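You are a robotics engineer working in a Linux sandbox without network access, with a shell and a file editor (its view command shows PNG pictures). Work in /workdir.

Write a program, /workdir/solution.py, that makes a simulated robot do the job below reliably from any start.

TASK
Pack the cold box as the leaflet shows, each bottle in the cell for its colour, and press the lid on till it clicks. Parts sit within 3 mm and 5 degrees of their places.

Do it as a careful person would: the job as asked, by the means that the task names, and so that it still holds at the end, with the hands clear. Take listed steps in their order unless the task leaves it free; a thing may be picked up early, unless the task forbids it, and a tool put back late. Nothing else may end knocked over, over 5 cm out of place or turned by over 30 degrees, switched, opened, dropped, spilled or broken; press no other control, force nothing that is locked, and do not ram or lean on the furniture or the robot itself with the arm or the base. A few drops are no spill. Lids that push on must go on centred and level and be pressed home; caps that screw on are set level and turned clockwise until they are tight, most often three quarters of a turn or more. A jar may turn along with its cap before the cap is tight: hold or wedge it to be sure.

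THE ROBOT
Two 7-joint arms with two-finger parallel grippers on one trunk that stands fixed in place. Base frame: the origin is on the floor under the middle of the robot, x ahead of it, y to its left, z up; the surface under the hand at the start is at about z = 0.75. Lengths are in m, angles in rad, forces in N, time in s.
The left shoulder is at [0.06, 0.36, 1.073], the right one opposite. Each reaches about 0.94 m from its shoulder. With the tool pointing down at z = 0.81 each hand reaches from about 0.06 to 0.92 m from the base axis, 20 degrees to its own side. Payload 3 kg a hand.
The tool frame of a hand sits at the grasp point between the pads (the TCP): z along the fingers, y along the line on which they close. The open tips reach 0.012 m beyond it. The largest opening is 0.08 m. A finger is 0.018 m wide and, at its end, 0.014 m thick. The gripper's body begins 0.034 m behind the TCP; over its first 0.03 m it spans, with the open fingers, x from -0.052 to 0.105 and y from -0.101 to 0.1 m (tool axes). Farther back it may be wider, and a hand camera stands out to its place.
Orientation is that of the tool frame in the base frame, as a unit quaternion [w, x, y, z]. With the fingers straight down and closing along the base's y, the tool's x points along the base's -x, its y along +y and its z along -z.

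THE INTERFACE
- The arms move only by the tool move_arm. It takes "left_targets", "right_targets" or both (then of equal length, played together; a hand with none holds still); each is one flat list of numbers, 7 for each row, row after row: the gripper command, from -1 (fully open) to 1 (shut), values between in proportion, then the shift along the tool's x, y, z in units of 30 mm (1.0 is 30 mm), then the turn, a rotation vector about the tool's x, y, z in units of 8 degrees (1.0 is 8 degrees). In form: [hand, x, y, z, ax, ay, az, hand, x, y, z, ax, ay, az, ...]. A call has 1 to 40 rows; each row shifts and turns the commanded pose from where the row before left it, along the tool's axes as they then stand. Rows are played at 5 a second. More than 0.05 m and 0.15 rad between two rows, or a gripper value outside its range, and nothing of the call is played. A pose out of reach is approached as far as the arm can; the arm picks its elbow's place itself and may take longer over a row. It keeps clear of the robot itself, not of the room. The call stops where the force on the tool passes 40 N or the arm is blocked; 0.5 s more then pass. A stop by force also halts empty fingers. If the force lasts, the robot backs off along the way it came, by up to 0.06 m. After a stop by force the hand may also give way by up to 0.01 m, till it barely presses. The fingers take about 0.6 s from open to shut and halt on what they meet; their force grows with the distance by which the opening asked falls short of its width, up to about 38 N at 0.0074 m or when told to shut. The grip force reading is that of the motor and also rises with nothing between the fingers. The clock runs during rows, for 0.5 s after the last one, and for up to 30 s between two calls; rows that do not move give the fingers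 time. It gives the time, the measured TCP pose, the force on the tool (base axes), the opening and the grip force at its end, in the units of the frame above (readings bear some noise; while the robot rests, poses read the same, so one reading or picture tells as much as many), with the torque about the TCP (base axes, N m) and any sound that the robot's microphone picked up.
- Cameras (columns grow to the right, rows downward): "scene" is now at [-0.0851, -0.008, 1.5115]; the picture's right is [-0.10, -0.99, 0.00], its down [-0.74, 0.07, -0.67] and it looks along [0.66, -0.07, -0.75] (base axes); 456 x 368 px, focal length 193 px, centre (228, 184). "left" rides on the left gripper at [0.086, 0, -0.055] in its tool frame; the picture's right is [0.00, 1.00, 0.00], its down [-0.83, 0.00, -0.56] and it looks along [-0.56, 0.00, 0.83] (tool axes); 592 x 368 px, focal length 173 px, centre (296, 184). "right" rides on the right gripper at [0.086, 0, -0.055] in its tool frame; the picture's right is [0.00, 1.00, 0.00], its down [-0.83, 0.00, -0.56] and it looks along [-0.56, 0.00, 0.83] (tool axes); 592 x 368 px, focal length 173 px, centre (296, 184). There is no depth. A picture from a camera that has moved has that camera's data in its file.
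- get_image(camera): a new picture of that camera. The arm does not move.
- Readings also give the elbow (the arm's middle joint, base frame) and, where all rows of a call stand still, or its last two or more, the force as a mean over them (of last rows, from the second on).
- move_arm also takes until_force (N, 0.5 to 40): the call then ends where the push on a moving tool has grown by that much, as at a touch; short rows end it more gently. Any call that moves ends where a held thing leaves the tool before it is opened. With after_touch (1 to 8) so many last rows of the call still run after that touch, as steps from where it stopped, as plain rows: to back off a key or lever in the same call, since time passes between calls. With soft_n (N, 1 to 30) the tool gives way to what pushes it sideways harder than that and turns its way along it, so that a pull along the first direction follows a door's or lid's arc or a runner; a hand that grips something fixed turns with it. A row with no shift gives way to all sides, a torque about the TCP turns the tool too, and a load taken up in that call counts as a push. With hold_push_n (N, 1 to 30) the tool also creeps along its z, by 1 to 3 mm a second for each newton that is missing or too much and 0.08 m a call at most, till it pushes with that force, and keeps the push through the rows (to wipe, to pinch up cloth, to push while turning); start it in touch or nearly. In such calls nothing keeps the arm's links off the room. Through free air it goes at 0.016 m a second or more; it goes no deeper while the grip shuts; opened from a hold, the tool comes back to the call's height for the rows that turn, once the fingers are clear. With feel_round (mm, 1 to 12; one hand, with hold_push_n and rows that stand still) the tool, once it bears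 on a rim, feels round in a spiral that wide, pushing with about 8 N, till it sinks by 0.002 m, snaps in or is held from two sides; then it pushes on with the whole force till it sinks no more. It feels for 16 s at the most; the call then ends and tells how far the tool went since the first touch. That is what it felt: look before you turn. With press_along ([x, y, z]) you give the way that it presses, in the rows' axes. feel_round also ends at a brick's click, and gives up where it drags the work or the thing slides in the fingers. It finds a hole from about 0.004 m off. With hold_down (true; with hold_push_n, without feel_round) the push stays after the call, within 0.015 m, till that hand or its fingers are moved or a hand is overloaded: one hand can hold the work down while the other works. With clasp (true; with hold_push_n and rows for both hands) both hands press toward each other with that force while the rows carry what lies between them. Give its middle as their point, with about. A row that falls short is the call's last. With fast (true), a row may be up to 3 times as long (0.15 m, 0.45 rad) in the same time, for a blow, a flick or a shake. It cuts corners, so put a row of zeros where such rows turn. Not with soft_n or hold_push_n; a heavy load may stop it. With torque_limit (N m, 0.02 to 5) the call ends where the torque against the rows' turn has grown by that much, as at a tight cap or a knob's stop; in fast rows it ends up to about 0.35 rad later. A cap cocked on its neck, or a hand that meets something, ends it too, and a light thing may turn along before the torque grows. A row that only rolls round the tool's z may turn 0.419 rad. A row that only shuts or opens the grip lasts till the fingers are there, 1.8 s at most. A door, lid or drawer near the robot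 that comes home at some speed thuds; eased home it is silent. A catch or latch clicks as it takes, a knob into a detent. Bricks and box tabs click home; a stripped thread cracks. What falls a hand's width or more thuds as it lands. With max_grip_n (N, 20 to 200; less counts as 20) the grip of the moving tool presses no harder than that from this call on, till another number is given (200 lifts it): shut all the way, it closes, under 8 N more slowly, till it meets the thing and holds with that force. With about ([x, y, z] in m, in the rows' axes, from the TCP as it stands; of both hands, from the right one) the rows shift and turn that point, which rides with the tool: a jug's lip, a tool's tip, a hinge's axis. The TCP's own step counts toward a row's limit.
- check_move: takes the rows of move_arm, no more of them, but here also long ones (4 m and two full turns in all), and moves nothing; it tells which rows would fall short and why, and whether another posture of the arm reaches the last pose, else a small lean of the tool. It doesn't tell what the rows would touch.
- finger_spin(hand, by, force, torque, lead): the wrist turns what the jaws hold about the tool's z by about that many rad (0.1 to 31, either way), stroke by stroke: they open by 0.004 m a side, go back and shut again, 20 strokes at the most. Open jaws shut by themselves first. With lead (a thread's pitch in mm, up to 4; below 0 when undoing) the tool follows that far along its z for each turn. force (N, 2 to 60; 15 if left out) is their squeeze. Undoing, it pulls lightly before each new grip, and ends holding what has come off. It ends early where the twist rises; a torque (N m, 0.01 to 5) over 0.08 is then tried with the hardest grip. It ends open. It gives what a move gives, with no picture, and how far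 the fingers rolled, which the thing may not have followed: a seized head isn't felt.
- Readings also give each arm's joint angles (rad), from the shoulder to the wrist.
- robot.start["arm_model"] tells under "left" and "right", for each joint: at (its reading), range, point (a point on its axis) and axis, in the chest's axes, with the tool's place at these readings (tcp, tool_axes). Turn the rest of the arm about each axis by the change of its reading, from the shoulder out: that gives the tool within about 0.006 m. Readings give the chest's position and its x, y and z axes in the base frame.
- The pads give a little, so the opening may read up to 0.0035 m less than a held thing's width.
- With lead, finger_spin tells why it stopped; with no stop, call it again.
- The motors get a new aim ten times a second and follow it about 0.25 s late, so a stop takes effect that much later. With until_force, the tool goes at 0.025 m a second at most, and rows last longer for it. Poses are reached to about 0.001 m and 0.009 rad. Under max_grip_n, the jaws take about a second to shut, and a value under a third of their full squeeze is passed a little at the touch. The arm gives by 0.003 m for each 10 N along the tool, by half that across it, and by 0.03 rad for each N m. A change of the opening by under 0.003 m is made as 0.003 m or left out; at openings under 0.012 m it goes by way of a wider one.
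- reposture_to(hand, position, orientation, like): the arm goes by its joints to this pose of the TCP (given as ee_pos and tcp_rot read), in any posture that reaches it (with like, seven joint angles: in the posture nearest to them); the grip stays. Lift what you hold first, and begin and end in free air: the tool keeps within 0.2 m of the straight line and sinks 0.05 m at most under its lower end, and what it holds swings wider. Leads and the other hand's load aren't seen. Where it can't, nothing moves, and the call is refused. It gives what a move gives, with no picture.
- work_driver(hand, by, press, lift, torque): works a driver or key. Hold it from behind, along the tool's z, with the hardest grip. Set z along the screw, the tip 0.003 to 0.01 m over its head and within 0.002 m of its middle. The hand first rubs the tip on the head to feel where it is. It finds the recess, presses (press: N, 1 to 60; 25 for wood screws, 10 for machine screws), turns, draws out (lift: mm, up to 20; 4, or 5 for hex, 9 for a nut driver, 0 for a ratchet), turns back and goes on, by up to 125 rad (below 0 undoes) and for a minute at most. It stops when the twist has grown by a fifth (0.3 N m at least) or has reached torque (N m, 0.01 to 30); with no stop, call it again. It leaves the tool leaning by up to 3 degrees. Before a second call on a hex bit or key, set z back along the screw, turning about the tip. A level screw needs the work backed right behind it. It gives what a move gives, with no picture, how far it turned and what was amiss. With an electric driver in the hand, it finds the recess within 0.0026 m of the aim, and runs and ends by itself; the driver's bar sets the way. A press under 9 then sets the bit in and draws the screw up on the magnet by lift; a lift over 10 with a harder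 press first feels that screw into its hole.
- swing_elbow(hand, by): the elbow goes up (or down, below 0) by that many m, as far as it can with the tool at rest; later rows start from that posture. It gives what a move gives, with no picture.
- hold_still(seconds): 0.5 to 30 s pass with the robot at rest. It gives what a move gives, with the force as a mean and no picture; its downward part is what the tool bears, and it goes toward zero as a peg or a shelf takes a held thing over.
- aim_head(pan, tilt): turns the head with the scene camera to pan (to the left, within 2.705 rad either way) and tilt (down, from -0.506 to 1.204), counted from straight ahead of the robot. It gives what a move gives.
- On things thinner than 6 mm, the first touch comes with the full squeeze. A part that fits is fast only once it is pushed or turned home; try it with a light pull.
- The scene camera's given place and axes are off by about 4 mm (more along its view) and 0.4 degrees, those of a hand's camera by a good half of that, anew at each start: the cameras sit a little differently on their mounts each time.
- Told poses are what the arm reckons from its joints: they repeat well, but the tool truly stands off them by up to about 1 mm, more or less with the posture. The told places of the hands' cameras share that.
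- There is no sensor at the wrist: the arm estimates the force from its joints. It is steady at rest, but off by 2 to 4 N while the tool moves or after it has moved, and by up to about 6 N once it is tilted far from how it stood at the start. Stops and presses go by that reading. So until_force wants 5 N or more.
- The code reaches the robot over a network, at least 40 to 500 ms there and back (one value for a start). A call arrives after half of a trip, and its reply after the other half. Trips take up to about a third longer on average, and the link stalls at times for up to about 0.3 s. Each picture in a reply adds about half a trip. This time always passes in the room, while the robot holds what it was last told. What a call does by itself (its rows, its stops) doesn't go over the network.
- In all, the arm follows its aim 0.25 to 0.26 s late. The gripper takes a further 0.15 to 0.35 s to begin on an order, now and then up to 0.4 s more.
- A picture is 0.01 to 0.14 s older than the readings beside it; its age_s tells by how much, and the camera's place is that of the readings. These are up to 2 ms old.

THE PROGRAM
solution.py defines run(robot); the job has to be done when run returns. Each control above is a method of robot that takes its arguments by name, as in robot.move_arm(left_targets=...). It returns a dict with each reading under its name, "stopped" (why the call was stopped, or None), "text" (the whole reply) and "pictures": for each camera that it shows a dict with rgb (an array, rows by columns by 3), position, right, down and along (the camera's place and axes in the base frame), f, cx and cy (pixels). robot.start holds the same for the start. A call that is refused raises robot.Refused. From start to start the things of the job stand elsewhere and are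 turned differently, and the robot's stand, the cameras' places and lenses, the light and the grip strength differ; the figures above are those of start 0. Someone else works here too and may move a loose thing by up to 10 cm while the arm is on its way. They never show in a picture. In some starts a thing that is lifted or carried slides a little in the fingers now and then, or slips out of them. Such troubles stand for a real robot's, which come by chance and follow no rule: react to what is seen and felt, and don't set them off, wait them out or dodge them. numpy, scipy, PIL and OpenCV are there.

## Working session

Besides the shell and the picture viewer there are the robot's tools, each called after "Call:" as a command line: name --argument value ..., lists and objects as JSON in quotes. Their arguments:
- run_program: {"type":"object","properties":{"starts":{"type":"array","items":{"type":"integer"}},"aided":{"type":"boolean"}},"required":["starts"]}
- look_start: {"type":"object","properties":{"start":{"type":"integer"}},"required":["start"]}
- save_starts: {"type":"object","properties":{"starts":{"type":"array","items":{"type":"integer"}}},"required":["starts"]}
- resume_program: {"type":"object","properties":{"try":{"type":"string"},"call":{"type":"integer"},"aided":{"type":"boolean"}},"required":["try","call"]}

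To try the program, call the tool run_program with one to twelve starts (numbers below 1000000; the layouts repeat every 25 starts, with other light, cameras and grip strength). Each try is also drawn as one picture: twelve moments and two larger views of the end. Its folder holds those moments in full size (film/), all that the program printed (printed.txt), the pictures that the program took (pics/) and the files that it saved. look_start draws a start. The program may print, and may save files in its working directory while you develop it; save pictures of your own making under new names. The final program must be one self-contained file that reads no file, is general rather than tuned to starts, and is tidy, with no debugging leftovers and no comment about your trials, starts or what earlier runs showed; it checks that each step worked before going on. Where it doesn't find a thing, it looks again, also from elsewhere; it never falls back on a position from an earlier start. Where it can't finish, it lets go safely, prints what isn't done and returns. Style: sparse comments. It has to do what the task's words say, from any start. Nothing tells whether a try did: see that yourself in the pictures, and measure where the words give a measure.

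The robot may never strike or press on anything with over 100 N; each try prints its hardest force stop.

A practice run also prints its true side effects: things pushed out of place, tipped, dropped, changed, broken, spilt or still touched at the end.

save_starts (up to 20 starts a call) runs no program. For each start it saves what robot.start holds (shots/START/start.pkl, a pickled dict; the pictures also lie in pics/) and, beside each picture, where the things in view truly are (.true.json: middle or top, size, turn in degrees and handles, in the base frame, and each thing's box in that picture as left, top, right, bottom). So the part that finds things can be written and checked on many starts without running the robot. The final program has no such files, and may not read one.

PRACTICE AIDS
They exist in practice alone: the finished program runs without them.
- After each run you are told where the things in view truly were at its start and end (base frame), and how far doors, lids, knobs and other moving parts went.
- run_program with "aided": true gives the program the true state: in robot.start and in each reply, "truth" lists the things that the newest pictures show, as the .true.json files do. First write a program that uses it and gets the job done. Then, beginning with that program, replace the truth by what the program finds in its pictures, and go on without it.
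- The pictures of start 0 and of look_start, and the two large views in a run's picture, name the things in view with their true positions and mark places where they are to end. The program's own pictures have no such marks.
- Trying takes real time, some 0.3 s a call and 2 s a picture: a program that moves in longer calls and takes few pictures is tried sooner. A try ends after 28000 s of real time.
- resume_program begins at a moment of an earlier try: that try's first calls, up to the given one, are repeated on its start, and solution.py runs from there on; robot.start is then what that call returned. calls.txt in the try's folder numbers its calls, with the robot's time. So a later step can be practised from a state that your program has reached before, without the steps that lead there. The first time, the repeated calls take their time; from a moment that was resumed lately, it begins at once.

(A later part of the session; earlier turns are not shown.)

```bash
cd /workdir/dev; cat p6_bench.py; cat devhead.py slip.py
```

```text
# ---------------------------------------------------------------- the workplace

# Places on the board to look at: x, y, distance, heading and slant.
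BOTTLE_SIGHTS = [(0.2, -0.06, 0.3, 1.1, 0.3), (0.3, 0, 0.38, 1.57, 0.6), (0.42, -0.05, 0.3, 2.4, 0.35),
                 (0.3, 0.07, 0.28, 1.57, 0.1)]
FURTHER_SIGHTS = [[(0.5, 0, 0.3, 1.57, 0.2), (0.35, -0.15, 0.28, 2.6, 0.1), (0.1, -0.1, 0.3, 2.6, 0.3)],
                  [(-0.1, -0.1, 0.32, 1.57, 0.3), (-0.3, -0.05, 0.32, 2.6, 0.4), (-0.25, 0, 0.35, 1.57, 0.6)]]
LID_SIGHTS = [[(-0.31, -0.06, 0.3, 1.7, 0.45), (-0.31, -0.06, 0.28, 2.8, 0.45)],
              [(-0.25, -0.06, 0.4, 2.2, 0.7), (-0.25, -0.06, 0.4, 1.4, 0.4)],
              [(0.3, -0.05, 0.4, 1.57, 0.4), (0.2, -0.05, 0.4, 2.4, 0.4)]]


class Bench:
    """What the robot knows of the things in front of it, and how it moves and looks among them."""

    def __init__(self, robot):
        self.robot = robot
        self.arms = [Arm(robot, side) for side in ('left', 'right')]
        self.head = Camera('scene')
        self.things = []
        self.box = self.board = self.backdrop = self.leaflet = None

    def others(self, *left_out):
        return [t for t in self.things if t not in left_out]

    def place_of(self, x, y, z=0.0, yaw=0.0):
        return self.board.at @ flat(x, y, z, yaw)

    def nearest_arm(self, point):
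        return min(self.arms, key=lambda arm: abs(np.linalg.norm((point - arm.shoulder)[:2]) - 0.5))

    def route(self, arm, goal):
        points = hand_points(arm.width)
        if arm.load:
            points = np.vstack([points, carry(arm.hold, arm.load.shape.hull)])
        return find_route(arm, arm.aim, goal, points, self.others(arm.load))

    def follow(self, arm, stops):
        """Travels along a route, with the other arm out of the way."""
        for other in self.arms:
            if other is not arm and not other.parked:
                self.park(other)
        arm.parked = False
        stopped = arm.move(*stops)
        if not stopped and arm.short_of(stops[-1], 0.004):
            stopped = arm.move(stops[-1])
        dev_joints(arm)  #DEV
        if stopped or arm.short_of(stops[-1]):
            if stopped in (None, 'out of reach', 'fell short'):
                arm.shunned.append(stops[-1])
            raise Trouble(f'the {arm.side} hand did not get through ({stopped or "out of reach"})')

    def travel(self, arm, goal):
        stops = self.route(arm, goal)
        if stops is None:
            arm.shunned.append(goal)
            raise Trouble(f'no free way for the {arm.side} hand')
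        self.follow(arm, stops)

    def park(self, arm):
        for way, out in ((PARKED, 0.38), (PARKED + 0.15, 0.42), (PARKED, 0.44), (PARKED, 0.38)):
            way *= arm.sign
            home = pose(arm.shoulder + (out * np.cos(way), out * np.sin(way), 0), tool_axes(way))
            stops = self.route(arm, home)
            if stops and not arm.move(*stops):
                arm.parked = True
                if arm.is_contorted():
                    arm.straighten()
                return
            arm.move(shifted(arm.aim, 0.03 * unit(home[:3, 3] - arm.aim[:3, 3]) + 0.02 * UP), until_force=10)
        raise Trouble(f'the {arm.side} hand does not get out of the way')

    def snap(self, arm):
        view = View(self.robot.get_image(camera=arm.side)['pictures'][arm.side], arm.camera, arm.opening)
        dev_keep(view)  #DEV
        return view

    def look(self, arm, point, distance, heading, slant):
        """A list with a view of the point, or an empty one where the arm has no way to look there."""
        if arm.is_contorted():
            self.park(arm)
        points, tried = hand_points(arm.width), 0
        for T in viewpoints(arm, point, distance, heading, slant):
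            if clearance([T], points, self.things) > 0.035 and arm_clearance(arm, [T], self.things) > 0.035:
                stops, tried = self.route(arm, T), tried + 1
                if stops:
                    self.follow(arm, stops)
                    return [self.snap(arm)]
                if tried > 6:
                    break
        return []

    def look_round(self, sights, arm=None):
        """Views of places on the board, each given as x, y, distance, heading and slant."""
        views = []
        for x, y, distance, heading, slant in sights:
            point = self.place_of(x, y, 0.04)[:3, 3]
            arm = arm or self.nearest_arm(point)
            self.get_ready(arm)
            views += self.look(arm, point, distance, yaw_of(self.board.at) + heading, slant)
        return views

    def start_views(self):
        pictures = self.robot.start['pictures']
        return [View(pictures['scene'], self.head)] + [View(pictures[a.side], a.camera, a.opening) for a in self.arms]

    def locate_board(self):
        views = self.start_views()
        for pan in (0.0, 0.5, -0.5, 1.0, None):
            (score, guess), *_ = find_board(views, TABLE)
            fit = Fit(SHAPES['box'], guess, (0.012, 0.012, 0.001, 0, 0, 0.025), views)
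            dev('board', score, fit.match)  #DEV
            if score > 1.2:
                self.box, self.board, self.backdrop = (Thing(k, fit.at) for k in ('box', 'board', 'backdrop'))
                self.things = [self.box, self.board, self.backdrop]
                return
            if pan is not None:
                for arm in self.arms:
                    if not arm.parked:
                        self.park(arm)
                self.robot.aim_head(pan=pan, tilt=0.75)
                views.append(View(self.robot.get_image(camera='scene')['pictures']['scene'], self.head))
        raise Trouble('the box is not in sight')

    def get_ready(self, arm):
        """Calibrates the arm's camera on the box, unless that is done. Returns the views that it took."""
        views = []
        middle = self.box.middle()
        for sights in (((-0.8, 0.24, 0.5), (0, 0.34, 0.5), (0.8, 0.24, 0.5)), ((0.4, 0.3, 0.3), (-0.4, 0.3, 0.7))):
            if arm.camera.known:
                break
            for aside, distance, slant in sights:
                views += self.look(arm, middle, distance, arm.bearing(middle) + aside, slant)
            if len(views) > 1:
                fit = calibrate(self.box, views, self.others(self.box))
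                arm.camera.known = fit.match > 0.6
                if arm.camera.known:
                    self.box.at = fit.at
        if not arm.camera.known:
            raise Trouble(f'the {arm.side} camera does not make out the box')
        return views

    def survey(self):
        """Finds everything, and returns the leaflet's cells for the bottles."""
        self.locate_board()
        unseen = Thing('leaflet', self.place_of(0.35, 0.18))
        self.things.append(unseen)
        arm = self.nearest_arm(self.place_of(0.3, 0)[:3, 3])
        views = self.get_ready(arm)
        self.board.at = self.backdrop.at = self.box.at
        self.things += [Thing(kind, self.place_of(x, y, 0, yaw)) for kind, x, y, yaw in HOLDERS]
        views += self.look_round(BOTTLE_SIGHTS, arm)
        self.things.remove(unseen)
        cells = self.study_leaflet(arm, views)
        self.seek_bottles([colour for *_, colour in cells], views)
        self.seek_lid()
        return cells

    def study_leaflet(self, arm, views):
        for distance, aside in ((0.2, 0), (0.17, 0.3), (0.25, -0.3)):
            fit = find_leaflet(self.board, views, self.others(self.leaflet))
            self.leaflet = self.leaflet or Thing('leaflet', fit.at)
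            self.leaflet.at, self.things = fit.at, self.others(self.leaflet) + [self.leaflet]
            steps = carry(fit.at @ SLANT, (0, -0.02, 0))
            for view in self.look(arm, steps, distance, yaw_of(fit.at) + np.pi / 2 + aside, 0.85):
                views.append(view)
                self.leaflet.at = Fit(self.leaflet.shape, fit.at, (0.004, 0.004, 0.003, 0.02, 0.003, 0.02), views[-4:],
                                      self.others(self.leaflet)).at
                cells = read_leaflet(self.leaflet, view)
                if cells:
                    return cells
        raise Trouble('the leaflet cannot be read')

    def loose(self, name):
        return [t for t in self.things if name in (t.name, t.kind) and not t.packed]

    def seek_bottles(self, wanted, views):
        """Finds the loose bottles, looking from more places while one of the wanted colours is missing."""
        views = list(views)
        for sights in ([], *FURTHER_SIGHTS):
            views += self.look_round(sights)
            self.things = self.others(*self.loose('bottle'))
            self.things += find_bottles(self.board, views, self.things, wanted)
            missing = list(wanted)
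            for bottle in self.loose('bottle'):
                missing.remove(bottle.colour)
            if all([self.pick_out(Thing('bottle', None, colour), views) for colour in missing]):
                return

    def pick_out(self, thing, views):
        """Adds a missing thing to those that are known, if the views show it."""
        fit = find_fallen(thing, self.board, views, self.things)
        if fit: dev('fallen', thing.name, fit.match, fit.count, carry(inv(self.board.at) @ fit.at, thing.shape.middle) * 1e3, (inv(self.board.at) @ fit.at)[:3, 2]); dev_pack(self, thing.kind.split()[-1])  #DEV
        if fit is None or fit.match < 0.7 or fit.count < 60:
            return False
        thing.at = fit.at
        self.things.append(thing)
        return True

    def seek_fallen(self, kind, count, views):
        """Finds the loose ice packs or the logger, looking from more places while one is missing."""
        views = list(views)
        for sights in ([], BOTTLE_SIGHTS, *FURTHER_SIGHTS):
            views += self.look_round(sights)
            for part in self.loose(kind):
                fit = Fit(part.shape, part.at, (0.002, 0.002, 0.001, 0.02, 0.02, 0.02), views, self.others(part))
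                dev('still', kind, fit.match, fit.count)  #DEV
                if fit.count > 40 and fit.match < 0.7:
                    self.things.remove(part)
            if all([self.pick_out(Thing(kind, None), views) for _ in range(count - len(self.loose(kind)))]):
                return

    def seek_lid(self):
        for sights in LID_SIGHTS:
            views = self.look_round(sights)
            self.things = self.others(*self.loose('lid'))
            fit = find_lid(self.board, views, self.things)
            if fit and fit.match > 0.6:
                dev('lid', fit.match, carry(inv(self.board.at), fit.at[:3, 3]) * 1e3, np.degrees(yaw_of(inv(self.board.at) @ fit.at)))  #DEV
                self.things.append(Thing('lid', fit.at))
                return



# ---- development only
import pickle as _pk, time as _tm
_kept = []
_robot = []
def _fmt(v):
    if isinstance(v, (float, np.floating)): return '%.3g' % v
    if isinstance(v, np.ndarray): return '[' + ' '.join('%.1f' % x if abs(x) < 1000 else '%.0f' % x for x in v.ravel()) + ']'
    return str(v)
def dev(*a):
    t = max([getattr(r, 'clock', 0) for r in _robot] + [0])
    with open('log.txt', 'a') as f: f.write('%5.1f #%d v%d ' % (t, _robot[0].n if _robot else 0, len(_kept) - 1) + ' '.join(_fmt(v) for v in a) + '\n')
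def dev_keep(view):
    r = _robot[0].last_pic
    p = r['pictures'][view.camera.name]
    _pk.dump(dict(picture=p, name=view.camera.name, opening=view.opening, truth=r.get('truth'), mount=view.camera.mount, gains=view.camera.gains,
                  things=[(t.kind, t.at, t.colour, t.packed) for t in _robot[0].bench.things] if _robot[0].bench else []), open('v%03d.pkl' % len(_kept), 'wb'))
    _kept.append(1)
class Rec:
    def __init__(s, r): s.r = r; s.start = r.start; s.Refused = r.Refused; s.clock = 0; s.n = 0; s.bench = None; s.keys = set(); _robot.append(s)
    def __getattr__(s, k):
        f = getattr(s.r, k)
        def g(**kw):
            out = f(**kw); s.n += 1
            s.clock = out.get('clock', s.clock)
            if k == 'get_image': s.last_pic = out
            if out.get('stopped') and 'as much as was asked' not in out['stopped']: dev('STOP', out['stopped'][:200])
            if 'out of reach' in out.get('text', ''): dev('REACH', [l for l in out['text'].split('\n') if 'out of reach' in l or ('joint angles' in l)])
            for key in out:
                if key not in s.start and key not in s.keys and 'stopped in' not in key and 'mean force' not in key: s.keys.add(key); dev('KEY', key, str(out[key])[:200])
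                if 'sound' in key or 'heard' in key: dev('SOUND', key, out[key])
            return out
        return g
def restore(b, run, k):
    import glob
    d = glob.glob('/workdir/runs/' + run)[0]
    for j in range(k + 1):
        p = _pk.load(open(d + '/v%03d.pkl' % j, 'rb'))
        for a in b.arms:
            if a.side == p['name']: a.camera.mount, a.camera.gains, a.camera.known = p['mount'], p['gains'], True
    b.things = []
    for kind, at, c, packed in p['things']:
        t = Thing(kind, at, c); t.packed = packed; b.things.append(t)
        if kind in ('box', 'board', 'backdrop', 'leaflet'): setattr(b, kind, t)
    for a in b.arms:
        a.parked = a.side != p['name']
        if not a.parked: a.width = p['opening']
def tru(b, name, frame=None):
    T = _robot[0].last_pic.get('truth') or []
    T = T['things'] if isinstance(T, dict) else T
    for t in T:
        if name in t['name']: dev('TRUTH', t['name'], carry(inv(b.box.at if frame is None else frame), t['centre']) * 1e3, t['size'], t['yaw'], t['tilt'], t['foot_top_z'])
def dev_off(arm, goal, off, start):
    d = goal[:3, 3] - arm.shoulder; r = unit(d * (1, 1, 0)); F = np.array([r, np.cross(UP, r), UP]) @ goal[:3, :3]
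    with open('off.txt', 'a') as f: f.write('%s %d %d %.3f %.3f ' % (arm.side[0], _robot[0].n, 1e3 * np.linalg.norm(goal[:3, 3] - start[:3, 3]), np.hypot(*d[:2]), goal[2, 3]) + ' '.join('%.2f' % (v * 1e3) for v in np.r_[F @ off[:3], F @ off[3:]]) + '\n')
def dev_tru(b, thing, cell):
    T = _robot[0].last_pic.get('truth') or []
    T = T['things'] if isinstance(T, dict) else T
    box = [t for t in T if t['name'] == 'cold box']
    B = flat(*box[0]['centre'][:2], 0.759, np.radians(box[0]['yaw'])) if box else b.box.at
    c = [(carry(inv(B @ cell), t['centre']) - (0, 0, t['size'][2] / 2), t) for t in T if thing.kind.split()[0] in t['name'] and t['name'] != 'cold box']
    if c:
        p, t = min(c, key=lambda o: np.linalg.norm(o[0][:2]))
        dev('   true', p * 1e3, 'tilt', t['tilt'], 'span %.0f' % ((t['foot_top_z'][1] - t['foot_top_z'][0] - t['size'][2]) * 1e3), 'boxerr', untwist(inv(B) @ b.box.at) * 1e3)
def dev_pack(b, name='ice pack'):
    T = _robot[0].last_pic.get('truth') or []
    T = T['things'] if isinstance(T, dict) else T
    for t in T:
        if name in t['name'] and 'board' not in t['name'] and abs(t['foot_top_z'][0] - .775) + abs(t['foot_top_z'][1] - .861) > .004: dev('   pack', carry(inv(b.board.at), t['centre']) * 1e3, 'tilt', t['tilt'], 'z', (np.array(t['foot_top_z']) - .759) * 1e3)
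def dev_scoop(p, b):
    L = inv(b.board.at) @ p.grasp(); P = inv(b.board.at) @ p.target
    dev('SCOOP', p.arm.side, 'cost', p.cost, 'attack', np.degrees(p.attack), 'style', p.style[:3, 3] * 1e3, p.style[:3, 2], 'tcp', L[:3, 3] * 1e3, 'z', L[:3, 2], 'to', carry(P, p.thing.shape.middle) * 1e3, 'putz', (P @ p.style)[:3, 2])
def dev_plan(tag, plan, b):
    dev(tag, plan.thing.name, plan.arm.side, plan.style[:3, 3] * 1e3, 'lean', np.degrees(np.arctan2(plan.style[0, 2], -plan.style[2, 2])), 'skew', np.degrees(yaw_of(plan.spin)), 'drop', plan.drop, 'cost', plan.cost, 'from', carry(inv(b.board.at), plan.thing.at[:3, 3]) * 1e3, 'tilt', np.degrees(tilt_of(plan.thing.at)), 'to', carry(inv(b.board.at), plan.target[:3, 3]) * 1e3)
def dev_joints(arm):
    q = arm.solve([arm.at])[0][0]; a, b = arm.chain(np.array([q, arm.joints]))[2][:, 3]
    with open('joints.txt', 'a') as f: f.write('%s %d %.0f %.0f %s %s\n' % (arm.side[0], _robot[0].n, np.linalg.norm(a - b) * 1e3, np.degrees(tilt_of(arm.at @ pose(axes=DOWN))), _fmt(arm.joints), _fmt(q)))
_run = run
def run(robot):
    import traceback
    try:
        _run(Rec(robot))
    except Exception:
        dev('CRASH', traceback.format_exc()[-700:])

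# ---- development only: made-up slips
import random as _rnd
_S = dict(load=None, left=None, rng=None, counts={})
_ga = Rec.__getattr__
def _slipping(s, k):
    g = _ga(s, k)
    if k != 'move_arm': return g
    def h(**kw):
        if _S['rng'] is None: _S['rng'] = _rnd.Random(str(s.start['left_ee_pos']) + str(s.start['pictures']['scene']['f']) + SEED)
        side = 'left' if 'left_targets' in kw else 'right'
        arm = [a for a in s.bench.arms if a.side == side][0]; rows = kw[side + '_targets']; n = len(rows) // 7
        if arm.load is None: _S['load'] = None
        elif arm.load is not _S['load']:
            _S['load'] = arm.load; key = (arm.load.kind, len(s.bench.to_do)); r = _S['rng']
            _S['left'] = r.choice([2, 3, 4, 5, 6, 7, 8, 9, 10, 12, 14, 17]) if r.random() < ODDS.get(arm.load.kind, 0) and _S['counts'].get(key, 0) < 1 else None
            if _S['left']: _S['counts'][key] = 1
        if arm.load is None or not _S['left'] or len(kw) > 1: return g(**kw)
        if _S['left'] > n: _S['left'] -= n; return g(**kw)
        m, _S['left'] = _S['left'], None
        rows = (rows + [1.0] + [0.0] * 6 + [1.0] + [0.0] * 6 + [1.0] + [0.0] * 6)[:7 * (m + 2)]
        for j in range(m - 1, m + 2): rows[7 * j] = 1 - 2 * (GRIPS[arm.load.kind].width + 0.005) / WIDE
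        g(**{side + '_targets': rows[:280]})
        out = g(**{side + '_targets': ([1.0] + [0.0] * 6) * 4})
        out['stopped'] = 'made-up: the held thing left the tool'; dev('STOP row %d' % m, out['stopped'])
        return out
    return h
Rec.__getattr__ = _slipping
ODDS = {'bottle': 0.6, 'ice pack': 0.3, 'lid': 0.5}
SEED = 'a'
```

```bash
cd /workdir/dev; cat p7_hand.py
```

```text
# ---------------------------------------------------------------- handling

class Fitting:
    """How a part goes in: the heights over its place where it gets tight, how far to sway it there,
    and the height under which it can't fall over any more."""

    def __init__(self, spots, sway, guided):
        self.spots, self.sway, self.guided = spots, np.array(sway), guided


FITTINGS = {'long divider': Fitting((0.044, 0.0385), (0.0013, 0.0012), 0.037),
            'short divider': Fitting((0.068, 0.055, 0.028), (0.0013, 0.0007), 0.023),
            'ice pack': Fitting((0.067, 0.043), (0.0012, 0.0012), 0.02),
            'logger': Fitting((0.044,), (0.0012, 0.0012), 0.02),
            'bottle': Fitting((0.066,), (0.0012, 0.0012), 0.015),
            'lid': Fitting((0.018, 0.010), (0.002, 0.002), 0.0065)}
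CLICK_FORCE = 35
OVER_CAPS = 0.058  # the height over its seat at which the lid clears the packed bottles


def descent(T, depth, step):
    return [raised(T, -d) for d in np.linspace(0, depth, int(np.ceil(depth / step)) + 1)[1:]]


def threading(start, end, spots, sway, gently=0.008):
    """Legs of offsets from a part's place that lead it down from start to end, swaying at the tight spots."""
    def straight(high, low, step):
        return [(0, 0, h) for h in np.linspace(high, low, int(np.ceil(max(0, high - low) / step)) + 1)[1:]]

    legs = []
    for spot in (s for s in spots if start > s > end):
        depths = np.linspace(-0.0008, 0.005, 31)
        sizes = np.interp(depths, (0, 0.0012, 0.004, 0.005), (0, 1, 1, 0))[:, None]
        waves = sizes * sway * np.sin(2 * np.pi * np.arange(len(depths))[:, None] / (13, 7.5))
        legs += [straight(start, spot + 0.001, 0.003), list(np.c_[waves, spot - depths])]
        start = spot - depths[-1]
    slow = min(start, end + gently)
    return legs + [straight(start, slow, 0.004) + straight(slow, end, 0.0016)]


def clearly_better(fit, than):
    return fit.merit > than.merit + 0.08 * than.count + 3


def is_squashed(arm):
    """The foam lid gives in the fingers, and can't be measured till it has its shape again."""
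    return arm.load.kind == 'lid' and arm.opening < GRIPS['lid'].width - 0.002


class Handler(Bench):
    """Picks things up, carries them and puts them down."""

    def side_view(self, arm, thing, slant):
        headings = yaw_of(thing.at) + np.array([0.5, -0.5]) * np.pi
        heading = headings[np.cos(headings - arm.bearing(thing.middle())).argmax()]
        return self.look(arm, thing.middle(), 0.17 if 'divider' in thing.kind else 0.22, heading, slant)

    def refit(self, thing, views):
        """Measures a resting thing anew; it has to be about where it was thought to be."""
        others = self.others(thing)
        if thing.kind == 'bottle':
            fit, far = (fit_bottle(thing.at, self.board, views, others, spread) for spread in (0.002, 0.008))
        else:
            spread = (0.003, 0.003, 0.001, 0.01, 0.01, 0.02) if thing.kind == 'lid' else (0.002, 0.0015, 0.0007, 0.02, 0.01, 0.012)
            fit, far = (Fit(thing.shape, thing.at, k * np.array(spread), views, others) for k in (1, 4))
        dev('refit', thing.name, np.array(fit.matches) * 100, fit.count, fit.moved * 1e3, fit.merit, far.merit, shows_colour(views[-1], thing, fit.at, others))  #DEV
        fit = far if clearly_better(far, fit) else fit
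        if fit.matches[-1] < 0.55 or shows_colour(views[-1], thing, fit.at, others) < 0.4:
            raise Trouble(f'the {thing.name} is not where it was')
        thing.at = fit.at

    def pick(self, plan):
        arm, thing, grips = plan.arm, plan.thing, GRIPS[plan.thing.kind]
        self.get_ready(arm)
        if arm.is_contorted():
            self.park(arm)
        arm.width = grips.width + 2 * grips.gape
        loaded = np.vstack([hand_points(grips.width), carry(inv(plan.style), thing.shape.hull)])
        if not find_route(arm, raised(plan.grasp(), 0.05), raised(plan.target @ plan.style, 0.085), loaded, self.others(thing)):
            arm.shunned += [plan.grasp(), plan.target @ plan.style]
            raise Trouble(f'no free way for the {thing.name}')
        views = [] if isinstance(thing.shape, Round) else self.side_view(arm, thing, 0.7)
        for _ in range(2):
            before = plan.grasp()
            self.travel(arm, raised(before, HOVER))
            self.refit(thing, views + [self.snap(arm)])
            plan.face(before)
            grasp = plan.grasp()
            if np.linalg.norm(grasp[:3, 3] - before[:3, 3]) < 0.01:
                break
        if clearance([grasp], hand_points(arm.width), self.things) < 0:
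            raise Trouble(f'no room for the fingers at the {thing.name}')
        arm.move(raised(grasp, HOVER - 0.008))
        arm.feel(descent(arm.aim, HOVER - 0.008, 0.005), 2)
        if arm.reply['stopped'] or arm.short_of(grasp, 0.002): dev('DESC', untwist(inv(grasp) @ arm.at) * 1e3, arm.force, arm.reply['stopped']); self.snap(arm)  #DEV
        if arm.short_of(grasp, 0.005):
            arm.shunned.append(grasp)
            arm.move(raised(arm.at, HOVER))
            raise Trouble(f'the fingers did not get down to the {thing.name}')
        thing.at = thing.at @ plan.spin
        arm.jaws(0)
        local = inv(thing.at) @ arm.at
        arm.hold = plan.hold = inv(pose(local[:3, 3] * (1, 0, 1), tool_axes(0, np.arctan2(local[0, 2], -local[2, 2]))))
        dev('shut', arm.opening * 1e3, arm.reply[arm.side + '_finger_force'], local[:3, 3] * 1e3)  #DEV
        arm.load, arm.origin = thing, thing.at
        if not grips.holds(arm.opening):
            raise Trouble(f'the fingers missed the {thing.name}')
        stopped = arm.play([raised(arm.aim, h) for h in (0.005, 0.015, 0.03, 0.05)])
        if stopped or not grips.holds(arm.opening):
            raise Trouble(f'the {thing.name} did not come up')

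    def scoop(self, plan):
        """Takes up a fallen ice pack."""
        arm, pack = plan.arm, plan.thing
        self.get_ready(arm)
        arm.width = plan.width
        views = self.side_view(arm, pack, 0.7)
        self.travel(arm, plan.approach()[0])
        self.refit(pack, views + [self.snap(arm)])
        way = plan.approach()
        arm.move(way[0])
        arm.feel(way, 2)
        dev('under', untwist(inv(way[-1]) @ arm.at) * 1e3, arm.force); self.snap(arm); dev_pack(self)  #DEV
        if arm.short_of(way[-1], 0.004):
            arm.shunned.append(way[-1])
            arm.move(way[0])
            raise Trouble('the fingers did not get round the edge of the ice pack')
        arm.jaws(0)
        dev('shut', arm.opening * 1e3, arm.force); self.snap(arm); dev_pack(self)  #DEV
        arm.load, arm.origin = pack, plan.target
        arm.hold = plan.hold = inv(plan.style)
        stopped = arm.move(raised(arm.aim, 0.03 + 0.06 * plan.attack), step=0.004)
        dev('up', arm.opening * 1e3, arm.force); self.snap(arm); dev_pack(self)  #DEV
        if stopped or not GRIPS['ice pack'].holds(arm.opening):
            raise Trouble('the ice pack did not come up')

    def gauge(self, plan):
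        """Measures how the load sits in the fingers. Returns the view."""
        arm, thing, grips = plan.arm, plan.thing, GRIPS[plan.thing.kind]
        if not grips.holds(arm.opening):
            raise Trouble(f'the {thing.name} has left the fingers')
        view = self.snap(arm)
        if is_squashed(arm):
            return view
        fit, far = (Fit(thing.shape, view.tool @ plan.hold, (shift, 0.0007, shift, 0.005, pitch, 0.005),
                        [view], self.others(thing), jitter=0, pivot=inv(plan.hold)[:3, 3])
                    for shift, pitch in (grips.settling, (0.004, 0.08) if any(grips.settling) else (0, 0)))
        dev('gauge', fit.match, fit.count, fit.moved * 1e3, fit.merit, 'far', far.merit, far.moved * 1e3, arm.opening * 1e3)  #DEV
        if clearly_better(far, fit) and far.match > 0.5:
            fit, plan.hold = far, inv(view.tool) @ far.at
        arm.hold = inv(view.tool) @ fit.at if fit.match > 0.5 else plan.hold
        thing.at = view.tool @ arm.hold
        return view

    def refit_box(self, views):
        """Measures the box as this posture of the arm sees it."""
        spread = (0.0015, 0.0015, 0.001, 0.003, 0.003, 0.005)
        fit = Fit(self.box.shape, self.board.at, spread, views, self.others(self.box), jitter=0)
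        if fit.match > 0.5 and fit.count > 80:
            self.box.at = fit.at

    def let_go(self, arm, at, room=LET_GO):
        thing = arm.load
        arm.jaws(max(0.012, GRIPS[thing.kind].width + 2 * room))
        arm.load, thing.at = None, at
        arm.play([raised(arm.aim, h) for h in (0.006, 0.015, 0.03, HOVER)])

    def set_down(self, arm, place):
        """Lowers the load onto a place or into a holder till it touches, and lets go."""
        kind, tool = arm.load.kind, place @ inv(arm.hold)
        spots = HOLDER_SIZE[kind][2:] if kind in HOLDER_SIZE else ()
        self.travel(arm, raised(tool, 0.03))
        for attempt, sway in enumerate((0.0012, -0.0024, 0.004) if spots else (0, 0)):
            for leg in threading(0.03, -0.008, spots, sway, gently=0.016):
                if arm.feel([shifted(tool, step) for step in leg], 2 * attempt):
                    break
            height = arm.at[2, 3] - tool[2, 3]
            dev('set', height * 1e3, arm.force)  #DEV
            if height < (0.02 if kind == 'lid' else 0.009):
                return self.let_go(arm, place, 0.006)
            arm.move(raised(tool, max(0.03, height + 0.01)))
        raise Trouble(f'something is in the way of the {arm.load.name}')

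    def free_hand(self, arm):
        """After a mishap: puts the load back where it came from, or opens the empty fingers."""
        arm.rest()
        if GRIPS[arm.load.kind].holds(arm.opening):
            self.snap(arm); dev_tru(self, arm.load, inv(self.box.at) @ arm.at @ arm.hold)  #DEV
            self.set_down(arm, arm.origin)
        else:
            arm.move(raised(arm.aim, 0.02), until_force=10)
            self.let_go(arm, arm.origin, GRIPS[arm.load.kind].gape)

    def insert(self, plan, cell):
        """Puts the load into its cell, given in the box frame."""
        arm, thing, fitting = plan.arm, plan.thing, FITTINGS[plan.thing.kind]
        is_lid, aside = thing.kind == 'lid', 0.0

        def tool(x, y, height):
            return self.box.at @ cell @ pose((x + aside, y, height)) @ inv(arm.hold)

        def measure():
            view = self.gauge(plan)
            if not is_lid:
                self.refit_box([view])

        def offset():
            return inv(self.box.at @ cell) @ arm.at @ arm.hold

        top, end = fitting.spots[0] + 0.006, plan.drop or -0.002
        spots = () if thing.kind == 'bottle' else fitting.spots
        self.travel(arm, tool(0, 0, OVER_CAPS if is_lid else top + 0.008))
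        for height in np.arange(OVER_CAPS, top, -0.004)[1:]:
            if is_squashed(arm):
                arm.move(tool(0, 0, height))
        measure()
        for attempt, wider in enumerate((1, -1.3, 1.8, -2.4, 3, -1)):
            arm.move(tool(0, 0, top))
            measure()
            dev_tru(self, thing, cell)  #DEV
            arm.move(tool(0, 0, top))
            for leg in threading(top, end, spots, (np.sign(wider) if is_lid else wider) * fitting.sway):
                if arm.feel([tool(*step) for step in leg], attempt // 2):
                    break
            if not GRIPS[thing.kind].holds(arm.opening):
                break
            height = offset()[2, 3]
            dev('down', offset()[:3, 3] * 1e3, arm.force, arm.reply['stopped'] is not None)  #DEV
            if is_lid:
                self.gauge(plan)
                slope = offset()[2, 0]
                dev('slope', slope * 1e3, offset()[:3, 3] * 1e3); dev_tru(self, thing, cell)  #DEV
                if height < fitting.guided and abs(slope) < 0.012 and self.press_home(arm):
                    break
                aside += 0.002 * np.clip(slope / 0.012, -1, 1)
            elif height < (fitting.guided if attempt > 1 or 'divider' in thing.kind else plan.drop + 0.004):
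                break
            else:
                self.snap(arm); dev_tru(self, thing, cell)  #DEV
                spots = (height + 0.001, *(s for s in fitting.spots if s < height - 0.005))
                top = height + 0.006
        else:
            arm.move(tool(0, 0, OVER_CAPS if is_lid else fitting.spots[0] + 0.02))
            raise Trouble(f'the {thing.name} does not go in')
        self.let_go(arm, self.box.at @ cell)

    def press_home(self, arm):
        """Presses down firmly, and tells whether it clicked."""
        arm.heard = ''
        arm.play(descent(arm.aim, 0.03, 0.001), until_force=CLICK_FORCE)
        dev('press', arm.force, arm.heard)  #DEV
        return 'snap' in arm.heard or 'click' in arm.heard

    def inspect(self, plan):
        """How far the highest end of a part that was put in stands over its place."""
        arm, thing = plan.arm, plan.thing
        views = [self.snap(arm)]
        if 'divider' in thing.kind or thing.kind == 'lid':
            views += self.side_view(arm, thing, 0.5 if 'divider' in thing.kind else 1.0)
        fit = Fit(thing.shape, thing.at, (0.001, 0.001, 0.008, 0.02, 0.04, 0.01), views, self.others(thing))
        if 'divider' in thing.kind and fit.match < 0.8:
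            hung = [thing.at @ pose((0, 0, 0.022), turn([0, slope, 0])) for slope in (0, 0.28, -0.28)]
            other = best_fit(thing.shape, hung, (0.003, 0.002, 0.004, 0.04, 0.03, 0.015), views, self.others(thing))
            dev('hung', other.match, other.merit, fit.merit)  #DEV
            fit = other if clearly_better(other, fit) and other.match > fit.match else fit
        dev('check', thing.name, fit.match, fit.count, fit.moved * 1e3, fit.doubt * 1e3, shows_colour(views[0], thing, fit.at, self.others(thing))); dev_tru(self, thing, inv(self.box.at) @ thing.at)  #DEV
        if fit.match < 0.4:
            raise Trouble(f'the {thing.name} is not seen in its place')
        ends = np.array([(s * thing.shape.hull[:, 0].max(), 0, 0) for s in (1, -1)])
        return (carry(inv(thing.at) @ fit.at, ends)[:, 2] - 2 * np.hypot(fit.doubt[2], ends[0, 0] * fit.doubt[4])).max(), fit.at

    def push_down(self, plan, force):
        """Presses on a part in its place with shut fingertips."""
        arm, thing = plan.arm, plan.thing
        tips = pose((plan.style[0, 3], 0.006, thing.shape.height + 0.012), plan.style[:3, :3])
        arm.width = 0
        self.travel(arm, raised(thing.at @ tips, 0.04))
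        arm.play(descent(arm.aim, 0.044 + 0.0004 * force, 0.0015), until_force=force)
        arm.move(raised(arm.at, 0.04))
```

```bash
cd /workdir/dev; cat p8_job.py; cat lg.sh; cat e12.py
```

```text
# ---------------------------------------------------------------- the job

STEPS = ([('long divider', flat(0, 0, FLOOR))]
         + [('short divider', flat(side * SLOT_X, 0, FLOOR, np.pi / 2)) for side in (-1, 1)]
         + [('ice pack', flat(side * POCKET_X, 0, FLOOR, np.pi / 2)) for side in (-1, 1)]
         + [('logger', flat(*HOLE, FLOOR))])
LAST_STEP = ('lid', flat(0, 0, SHOULDER))
TRIES = 10


class Packer(Handler):
    """Takes the leaflet's steps in turn, and tries again where one goes wrong."""

    def __init__(self, robot):
        super().__init__(robot)
        self.to_do = [*STEPS, ('bottles', None), LAST_STEP]

    def easiest(self, things, targets, limit=np.inf):
        plan = None
        for thing in things if targets else []:
            plan = plan_carry(thing, targets, self.arms, self.things, plan.cost if plan else limit) or plan
        return plan

    def free_places(self, thing):
        """Places on the board where the thing may be stood, the near and roomy ones first."""
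        yaws = [0] if thing.kind == 'bottle' else np.arange(12) * np.pi / 12
        around = self.others(thing, self.board)
        if thing.kind in HOLDER_SIZE:
            holders = [self.place_of(x, y, 0, yaw) for kind, x, y, yaw in HOLDERS if kind == thing.kind]
            return [T for T in holders if gap(carry(T, thing.shape.hull), around) > 0.002]
        places = []
        for (x, y), yaw in itertools.product(patch(-0.35, 0.35, -0.16, 0.05, 0.035), yaws):
            T = self.place_of(x, y, 0, yaw)
            points = carry(T, thing.shape.hull)
            room = min(gap(points, around), 4 * gap(points[points[:, 2] < T[2, 3] + 0.001] + 0.012 * UP, [self.board]) - 0.005)
            if room > 0.012:
                places.append((np.linalg.norm(T[:3, 3] - thing.at[:3, 3]) - 20 * min(room, 0.035), T))
        return [T for _, T in sorted(places, key=lambda p: p[0])]

    def stopover(self, things, target):
        """A plan that brings one of the things to a free place from which it can go on to the target."""
        plans = []
        for thing in things:
            stops, others = [], self.others(thing)
            for T in self.free_places(thing):
                crowded = any(np.linalg.norm(untwist(inv(S) @ T) * (1, 1, 1, 0, 0, 0.15)) < 0.07 for S, _ in stops)
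                if not crowded and len(stops) < (10 if thing.kind == 'bottle' else 40):
                    there = Thing(thing.kind, T)
                    onward = plan_carry(there, [(target, 0)], self.arms, others + [there])
                    stops.append((T, onward.cost + 2 * np.linalg.norm(T[:3, 3] - thing.at[:3, 3]) if onward else np.inf))
            plans.append(self.easiest([thing], [stop for stop in stops if stop[1] < np.inf]))
        return min(filter(None, plans), key=lambda p: p.cost, default=None)

    def bring_within_reach(self, name, target):
        """Rearranges things until there is a good grip that takes such a part to the target; returns that plan."""
        for _ in range(6):
            things = self.loose(name)
            if not things:
                raise Trouble(f'the {name} is not in sight')
            plan = self.easiest(things, [(target, 0)])
            if plan and (plan.cost < 2.5 or plan.thing.restood or name in HOLDER_SIZE and tilt_of(plan.thing.at) < 0.2):
                break
            move = self.stopover([t for t in things if not t.restood or not plan], target)
            if plan and not (move and move.cost < plan.cost + 1.5):
                break
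            if move is None and name == 'lid':
                self.draw_nearer(things[0])
                continue
            if move is None and name == 'ice pack':
                scoops = (plan_scoop(pack, self.free_places(pack), self.arms, self.things) for pack in things)
                move = next(filter(None, scoops), None)
            move = move or self.clear_neighbour(things)
            if move is None:
                break
            self.restand(move)
        if plan is None:
            raise Trouble(f'no grip on the {name}')
        return plan

    def restand(self, plan):
        if isinstance(plan, Scoop):
            dev_scoop(plan, self)  #DEV
            self.scoop(plan)
        else:
            dev_plan('STAGE', plan, self)  #DEV
            self.pick(plan)
        self.travel(plan.arm, raised(plan.target, 0.04) @ inv(plan.arm.hold))
        self.gauge(plan)
        self.set_down(plan.arm, plan.target)
        plan.thing.restood = True

    def clear_neighbour(self, things):
        """A plan that takes a bottle away from beside one of the things."""
        def distance(bottle):
            return min(np.linalg.norm(bottle.middle() - thing.middle()) for thing in things)

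        for bottle in sorted((b for b in self.loose('bottle') if b not in things and distance(b) < 0.13), key=distance):
            places = [T for T in self.free_places(bottle) if distance(Thing('bottle', T)) > 0.13]
            plan = self.easiest([bottle], [(T, 0) for T in places[:24:3]])
            if plan:
                return plan
        return None

    def draw_nearer(self, lid):
        """Slides a lid that lies out of reach toward the robot, with the fingertips on its top."""
        arm = min(self.arms, key=lambda a: np.linalg.norm(lid.middle() - a.shoulder))
        self.get_ready(arm)
        arm.width = 0
        self.refit(lid, self.side_view(arm, lid, 0.7))
        spots = carry(lid.at, np.insert(patch(-0.09, 0.09, -0.04, 0.04), 2, LID_BODY, axis=1))
        touches = [pose(spot, tool_axes(arm.bearing(spot), lean)) @ pose((-0.009, 0, -0.012))
                   for spot in spots for lean in (0.3, 0.45, 0.6)]
        options = []
        for T, awkward in zip(touches, arm.solve(touches)[1]):
            if (awkward < np.inf and clearance([raised(T, 0.008)], hand_points(0), self.things) > 0.007
                    and clearance([T], PALM, self.things) > 0.008):
                options += [(cost + 0.01 * awkward, T, slide) for cost, slide in self.slides(lid, arm, T[:3, 3])]
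        if not options:
            raise Trouble('the lid is out of reach')
        _, touch, slide = min(options, key=lambda o: o[0])
        dev('DRAW', carry(inv(lid.at), touch[:3, 3]) * 1e3, np.degrees(np.arccos(-touch[2, 2])), slide @ self.board.at[:3, :3] * 1e3)  #DEV
        self.travel(arm, raised(touch, 0.025))
        arm.play(descent(arm.aim, 0.032, 0.002), until_force=6)
        dev('touch', (arm.at[:3, 3] - touch[:3, 3]) * 1e3, arm.force)  #DEV
        arm.play([arm.aim] * 5 + arm.between(arm.aim, shifted(arm.aim, slide), 0.003), hold_push_n=9,
                 press_along=[float(v) for v in -arm.aim[2, :3]])
        dev('drawn', (arm.at[:3, 3] - touch[:3, 3]) * 1e3, arm.force); self.snap(arm)  #DEV
        arm.aim = arm.at
        arm.move(raised(arm.aim, 0.05))
        self.seek_lid()

    def slides(self, lid, arm, spot):
        """The shifts that a finger at this spot can give the lid without tipping it, each with its cost."""
        around, lever = self.others(lid, self.board), spot - lid.at[:3, 3]
        rim = carry(lid.at, lid.shape.hull[lid.shape.hull[:, 2] == 0])
        for aside in np.radians(np.arange(-75, 76, 15)):
            way = turn([0, 0, arm.bearing(spot) + aside]) @ (-1, 0, 0)
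            bearing = (spot + 0.04 * way) * (1, 1, 0) + (0, 0, lid.at[2, 3] + 0.01)
            for length in (0.02, 0.04, 0.06) if gap(bearing[None], [lid]) < 0 else ():
                slide = length * way
                if gap(rim + slide, around) < 0.012 or support(self.board, np.array([bearing, lid.at[:3, 3] + 0.04 * way]) + slide).any():
                    break
                yield np.linalg.norm(lid.at[:3, 3] + slide - arm.shoulder) + 0.4 * abs(np.cross(lever, way)[2]), slide

    def pack(self, name, cell):
        plan = self.bring_within_reach(name, self.box.at @ cell)
        cell = inv(self.box.at) @ plan.target
        dev_plan('PLAN', plan, self)  #DEV
        if name == 'lid':
            self.get_ready(plan.arm)
            self.refit_box(self.side_view(plan.arm, self.box, 0.7))
        self.pick(plan)
        self.insert(plan, cell)
        for force in (CLICK_FORCE if name == 'lid' else 8, None):
            proud, seen_at = self.inspect(plan)
            if proud < (0.002 if 'divider' in name or name == 'lid' else 0.006):
                plan.thing.packed = True
                return
            if not force or proud > 0.02:
                break
            self.push_down(plan, force)
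        plan.thing.at = seen_at
        raise Trouble(f'the {name} stands {1000 * proud:.0f} mm too high')

    def recover(self, name):
        """Frees the hands, and looks anew for what may lie elsewhere by now."""
        x, y, _ = carry(inv(self.board.at), min(self.arms, key=lambda arm: arm.parked).at[:3, 3])
        for arm in self.arms:
            if arm.load:
                self.free_hand(arm)
        names = [step for step, _ in self.to_do]
        if name in TINTS or 'bottle' in name:
            x, y = np.clip((x, y), (-0.2, -0.15), (0.45, 0.1))
            views = self.look_round([(x, y, 0.28, heading, 0.45) for heading in (0.7, 1.57, 2.5)] + BOTTLE_SIGHTS)
            for kind in TINTS:
                self.seek_fallen(kind, names.count(kind), views)
            self.seek_bottles([step.split()[0] for step in names if 'bottle' in step], views)
        elif name == 'lid' and not any(lid.at[2, 3] > TABLE + RIB for lid in self.loose('lid')):
            self.seek_lid()

    def work(self):
        bottles = [(f'{colour} bottle', flat(column * CELL_X, row * CELL_Y, FLOOR)) for column, row, colour in self.survey()]
        self.to_do = [*STEPS, *bottles, LAST_STEP]
        failures = 0
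        while self.to_do:
            name, cell = self.to_do[0]
            try:
                if failures:
                    self.recover(name)
                self.pack(name, cell)
                self.to_do, failures = self.to_do[1:], 0
            except Trouble as trouble:
                dev('TROUBLE', trouble)  #DEV
                failures += 1
                if failures == TRIES:
                    raise
                print(f'Trying again: {trouble}.')

    def withdraw(self, arm):
        """Leaves the hand empty and clear of everything."""
        try:
            if arm.load:
                self.free_hand(arm)
            if not arm.parked:
                self.park(arm)
        except (Trouble, self.robot.Refused):
            if arm.load:
                arm.feel(descent(arm.aim, 0.3, 0.005))
                self.let_go(arm, arm.at @ arm.hold)
            arm.move(raised(arm.aim, 0.05), until_force=10)


def run(robot):
    packer = Packer(robot)
    robot.bench = packer  #DEV
    try:
        packer.work()
        print('The box is packed and shut.')
        dev('DONE')  #DEV
    except (Trouble, robot.Refused) as trouble:
        print(f'Stopped: {trouble}. Not done: {", ".join(name for name, _ in packer.to_do)}.')
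        dev('FAILED', trouble)  #DEV
    for arm in sorted(packer.arms, key=lambda arm: arm.load is None):
        packer.withdraw(arm)
#!/bin/bash
# lg.sh RUN PATTERN [FROM]
for d in /workdir/runs/$1; do echo "== $(basename $d)"; sed -n "/${3:-PLAN}/,\$p" $d/log.txt | grep -E "$2" | cut -c1-${W:-150}; done

def work(self):
    restore(self, '033_start33', 117)
    arm = self.arms[0]; lid = self.loose('lid')[0]
    arm.width = arm.opening
    def rd(tag): dev(tag, 'open', arm.opening * 1e3, 'ff', arm.reply['left_finger_force'], arm.force, (inv(self.box.at) @ arm.at)[:3, 3] * 1e3, arm.reply['stopped'])
    for w in WS:
        arm.jaws(w); rd('jaws %.0f' % (w * 1e3)); self.snap(arm)
    local = inv(lid.at) @ arm.at
    arm.hold = inv(local); arm.load = lid
    arm.play([raised(arm.aim, h) for h in (0.005, 0.015, 0.03, 0.05)]); rd('up'); self.snap(arm); dev_pack(self, 'lid')
    tool = lambda h: self.box.at @ flat(0, 0, SHOULDER + h, 0) @ inv(arm.hold)
    if abs(wrap(yaw_of(tool(0)) - yaw_of(arm.aim))) > 2: tool = lambda h: self.box.at @ flat(0, 0, SHOULDER + h, np.pi) @ inv(arm.hold)
    self.travel(arm, tool(0.058)); rd('over'); self.snap(arm); dev_tru(self, lid, flat(0, 0, SHOULDER))
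    for h in np.arange(0.054, 0.012, -0.004):
        arm.move(tool(h)); rd('h %.0f' % (h * 1e3))
    self.snap(arm); dev_tru(self, lid, flat(0, 0, SHOULDER))
    raise SystemError
Packer.work = work
WS = (0.024, 0.021)
```

```bash
cd /workdir/dev; cat t22.py; python t22.py '0[12]*' 2>&1 | tail -50; python t22.py '033*' | tail -20
```

```text
import glob,re,sys
for d in sorted(glob.glob('/workdir/runs/'+sys.argv[1])):
    try: L=open(d+'/log.txt').read().split('\n')
    except: continue
    for i,l in enumerate(L):
        if ' STOP ' in l and 'left the tool' in l:
            pl=[x for x in L[:i] if ' PLAN ' in x or ' STAGE ' in x]; sh=[x for x in L[:i] if ' shut ' in x]
            if not pl or not sh: continue
            m=re.search(r'(PLAN|STAGE) (.*?) (left|right).*from (\[.*?\])',pl[-1])
            if not m: continue
            nx=[x for x in L[i:] if (' PLAN ' in x or ' STAGE ' in x) and m[2] in x or 'SCOOP' in x]
            n=re.search(r'from (\[.*?\]) tilt (\S+)',nx[0]) if nx else None
            print(d[-11:],m[2],'dt %.1f'%(float(l.split()[0])-float(sh[-1].split()[0])),re.search(r'row \d+',l)[0],m[4],'->',n.groups() if n else None)
015_start25 ice pack dt 1.4 row 4 [315.0 -147.0 0.0] -> None
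015_start34 green bottle dt 1.8 row 4 [385.5 -152.7 -0.1] -> None
021_start25 pink bottle dt 2.6 row 3 [375.3 81.9 0.9] -> ('[274.7 -37.3 0.2]', '0.196')
021_start25 yellow bottle dt 11.5 row 20 [299.5 104.5 4.4] -> ('[297.0 109.9 -8.8]', '0.525')
021_start25 green bottle dt 2.5 row 4 [186.3 21.6 0.2] -> ('[179.5 5.6 0.7]', '0.143')
021_start25 green bottle dt 2.9 row 5 [178.1 4.2 0.4] -> ('[174.0 -11.7 0.6]', '0.666')
021_start25 green bottle dt 1.3 row 4 [174.0 -11.7 0.6] -> ('[173.1 -14.0 0.4]', '0.354')
021_start34 lid dt 5.2 row 12 [-311.2 -92.8 0.1] -> ('[-64.9 -151.6 9.0]', '3.83')
025_start32 green bottle dt 3.0 row 5 [338.6 65.1 -0.1] -> None
025_start33 ice pack dt 2.9 row 4 [315.0 -147.0 0.0] -> ('[315.1 -145.7 0.2]', '0.299')
025_start36 ice pack dt 3.1 row 4 [235.0 -147.0 -0.0] -> ('[235.3 -146.0 0.1]', '0.148')
033_start27 pink bottle dt 3.3 row 5 [271.3 69.6 0.4] -> ('[270.5 68.8 -0.2]', '0.267')
033_start27 green bottle dt 6.2 row 20 [370.0 72.2 0.0] -> ('[373.6 -195.2 1.0]', '0.389')
033_start33 pink bottle dt 3.9 row 8 [294.4 30.6 0.3] -> ('[212.5 28.2 -0.2]', '0.398')
033_start33 green bottle dt 2.4 row 1 [287.5 -58.1 -0.3] -> ('[286.3 -70.1 -0.4]', '0.411')
033_start33 yellow bottle dt 1.5 row 4 [204.0 94.8 4.4] -> ('[201.3 104.9 3.0]', '45.4')
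033_start34 green bottle dt 1.7 row 4 [385.8 -152.6 0.2] -> ('[385.0 -152.2 -0.1]', '0.382')
033_start34 yellow bottle dt 3.4 row 5 [421.5 -71.1 12.8] -> ('[444.9 -69.1 13.1]', '90.7')
033_start36 ice pack dt 1.7 row 4 [315.0 -147.0 0.0] -> ('[315.7 -146.1 0.3]', '0.208')
```

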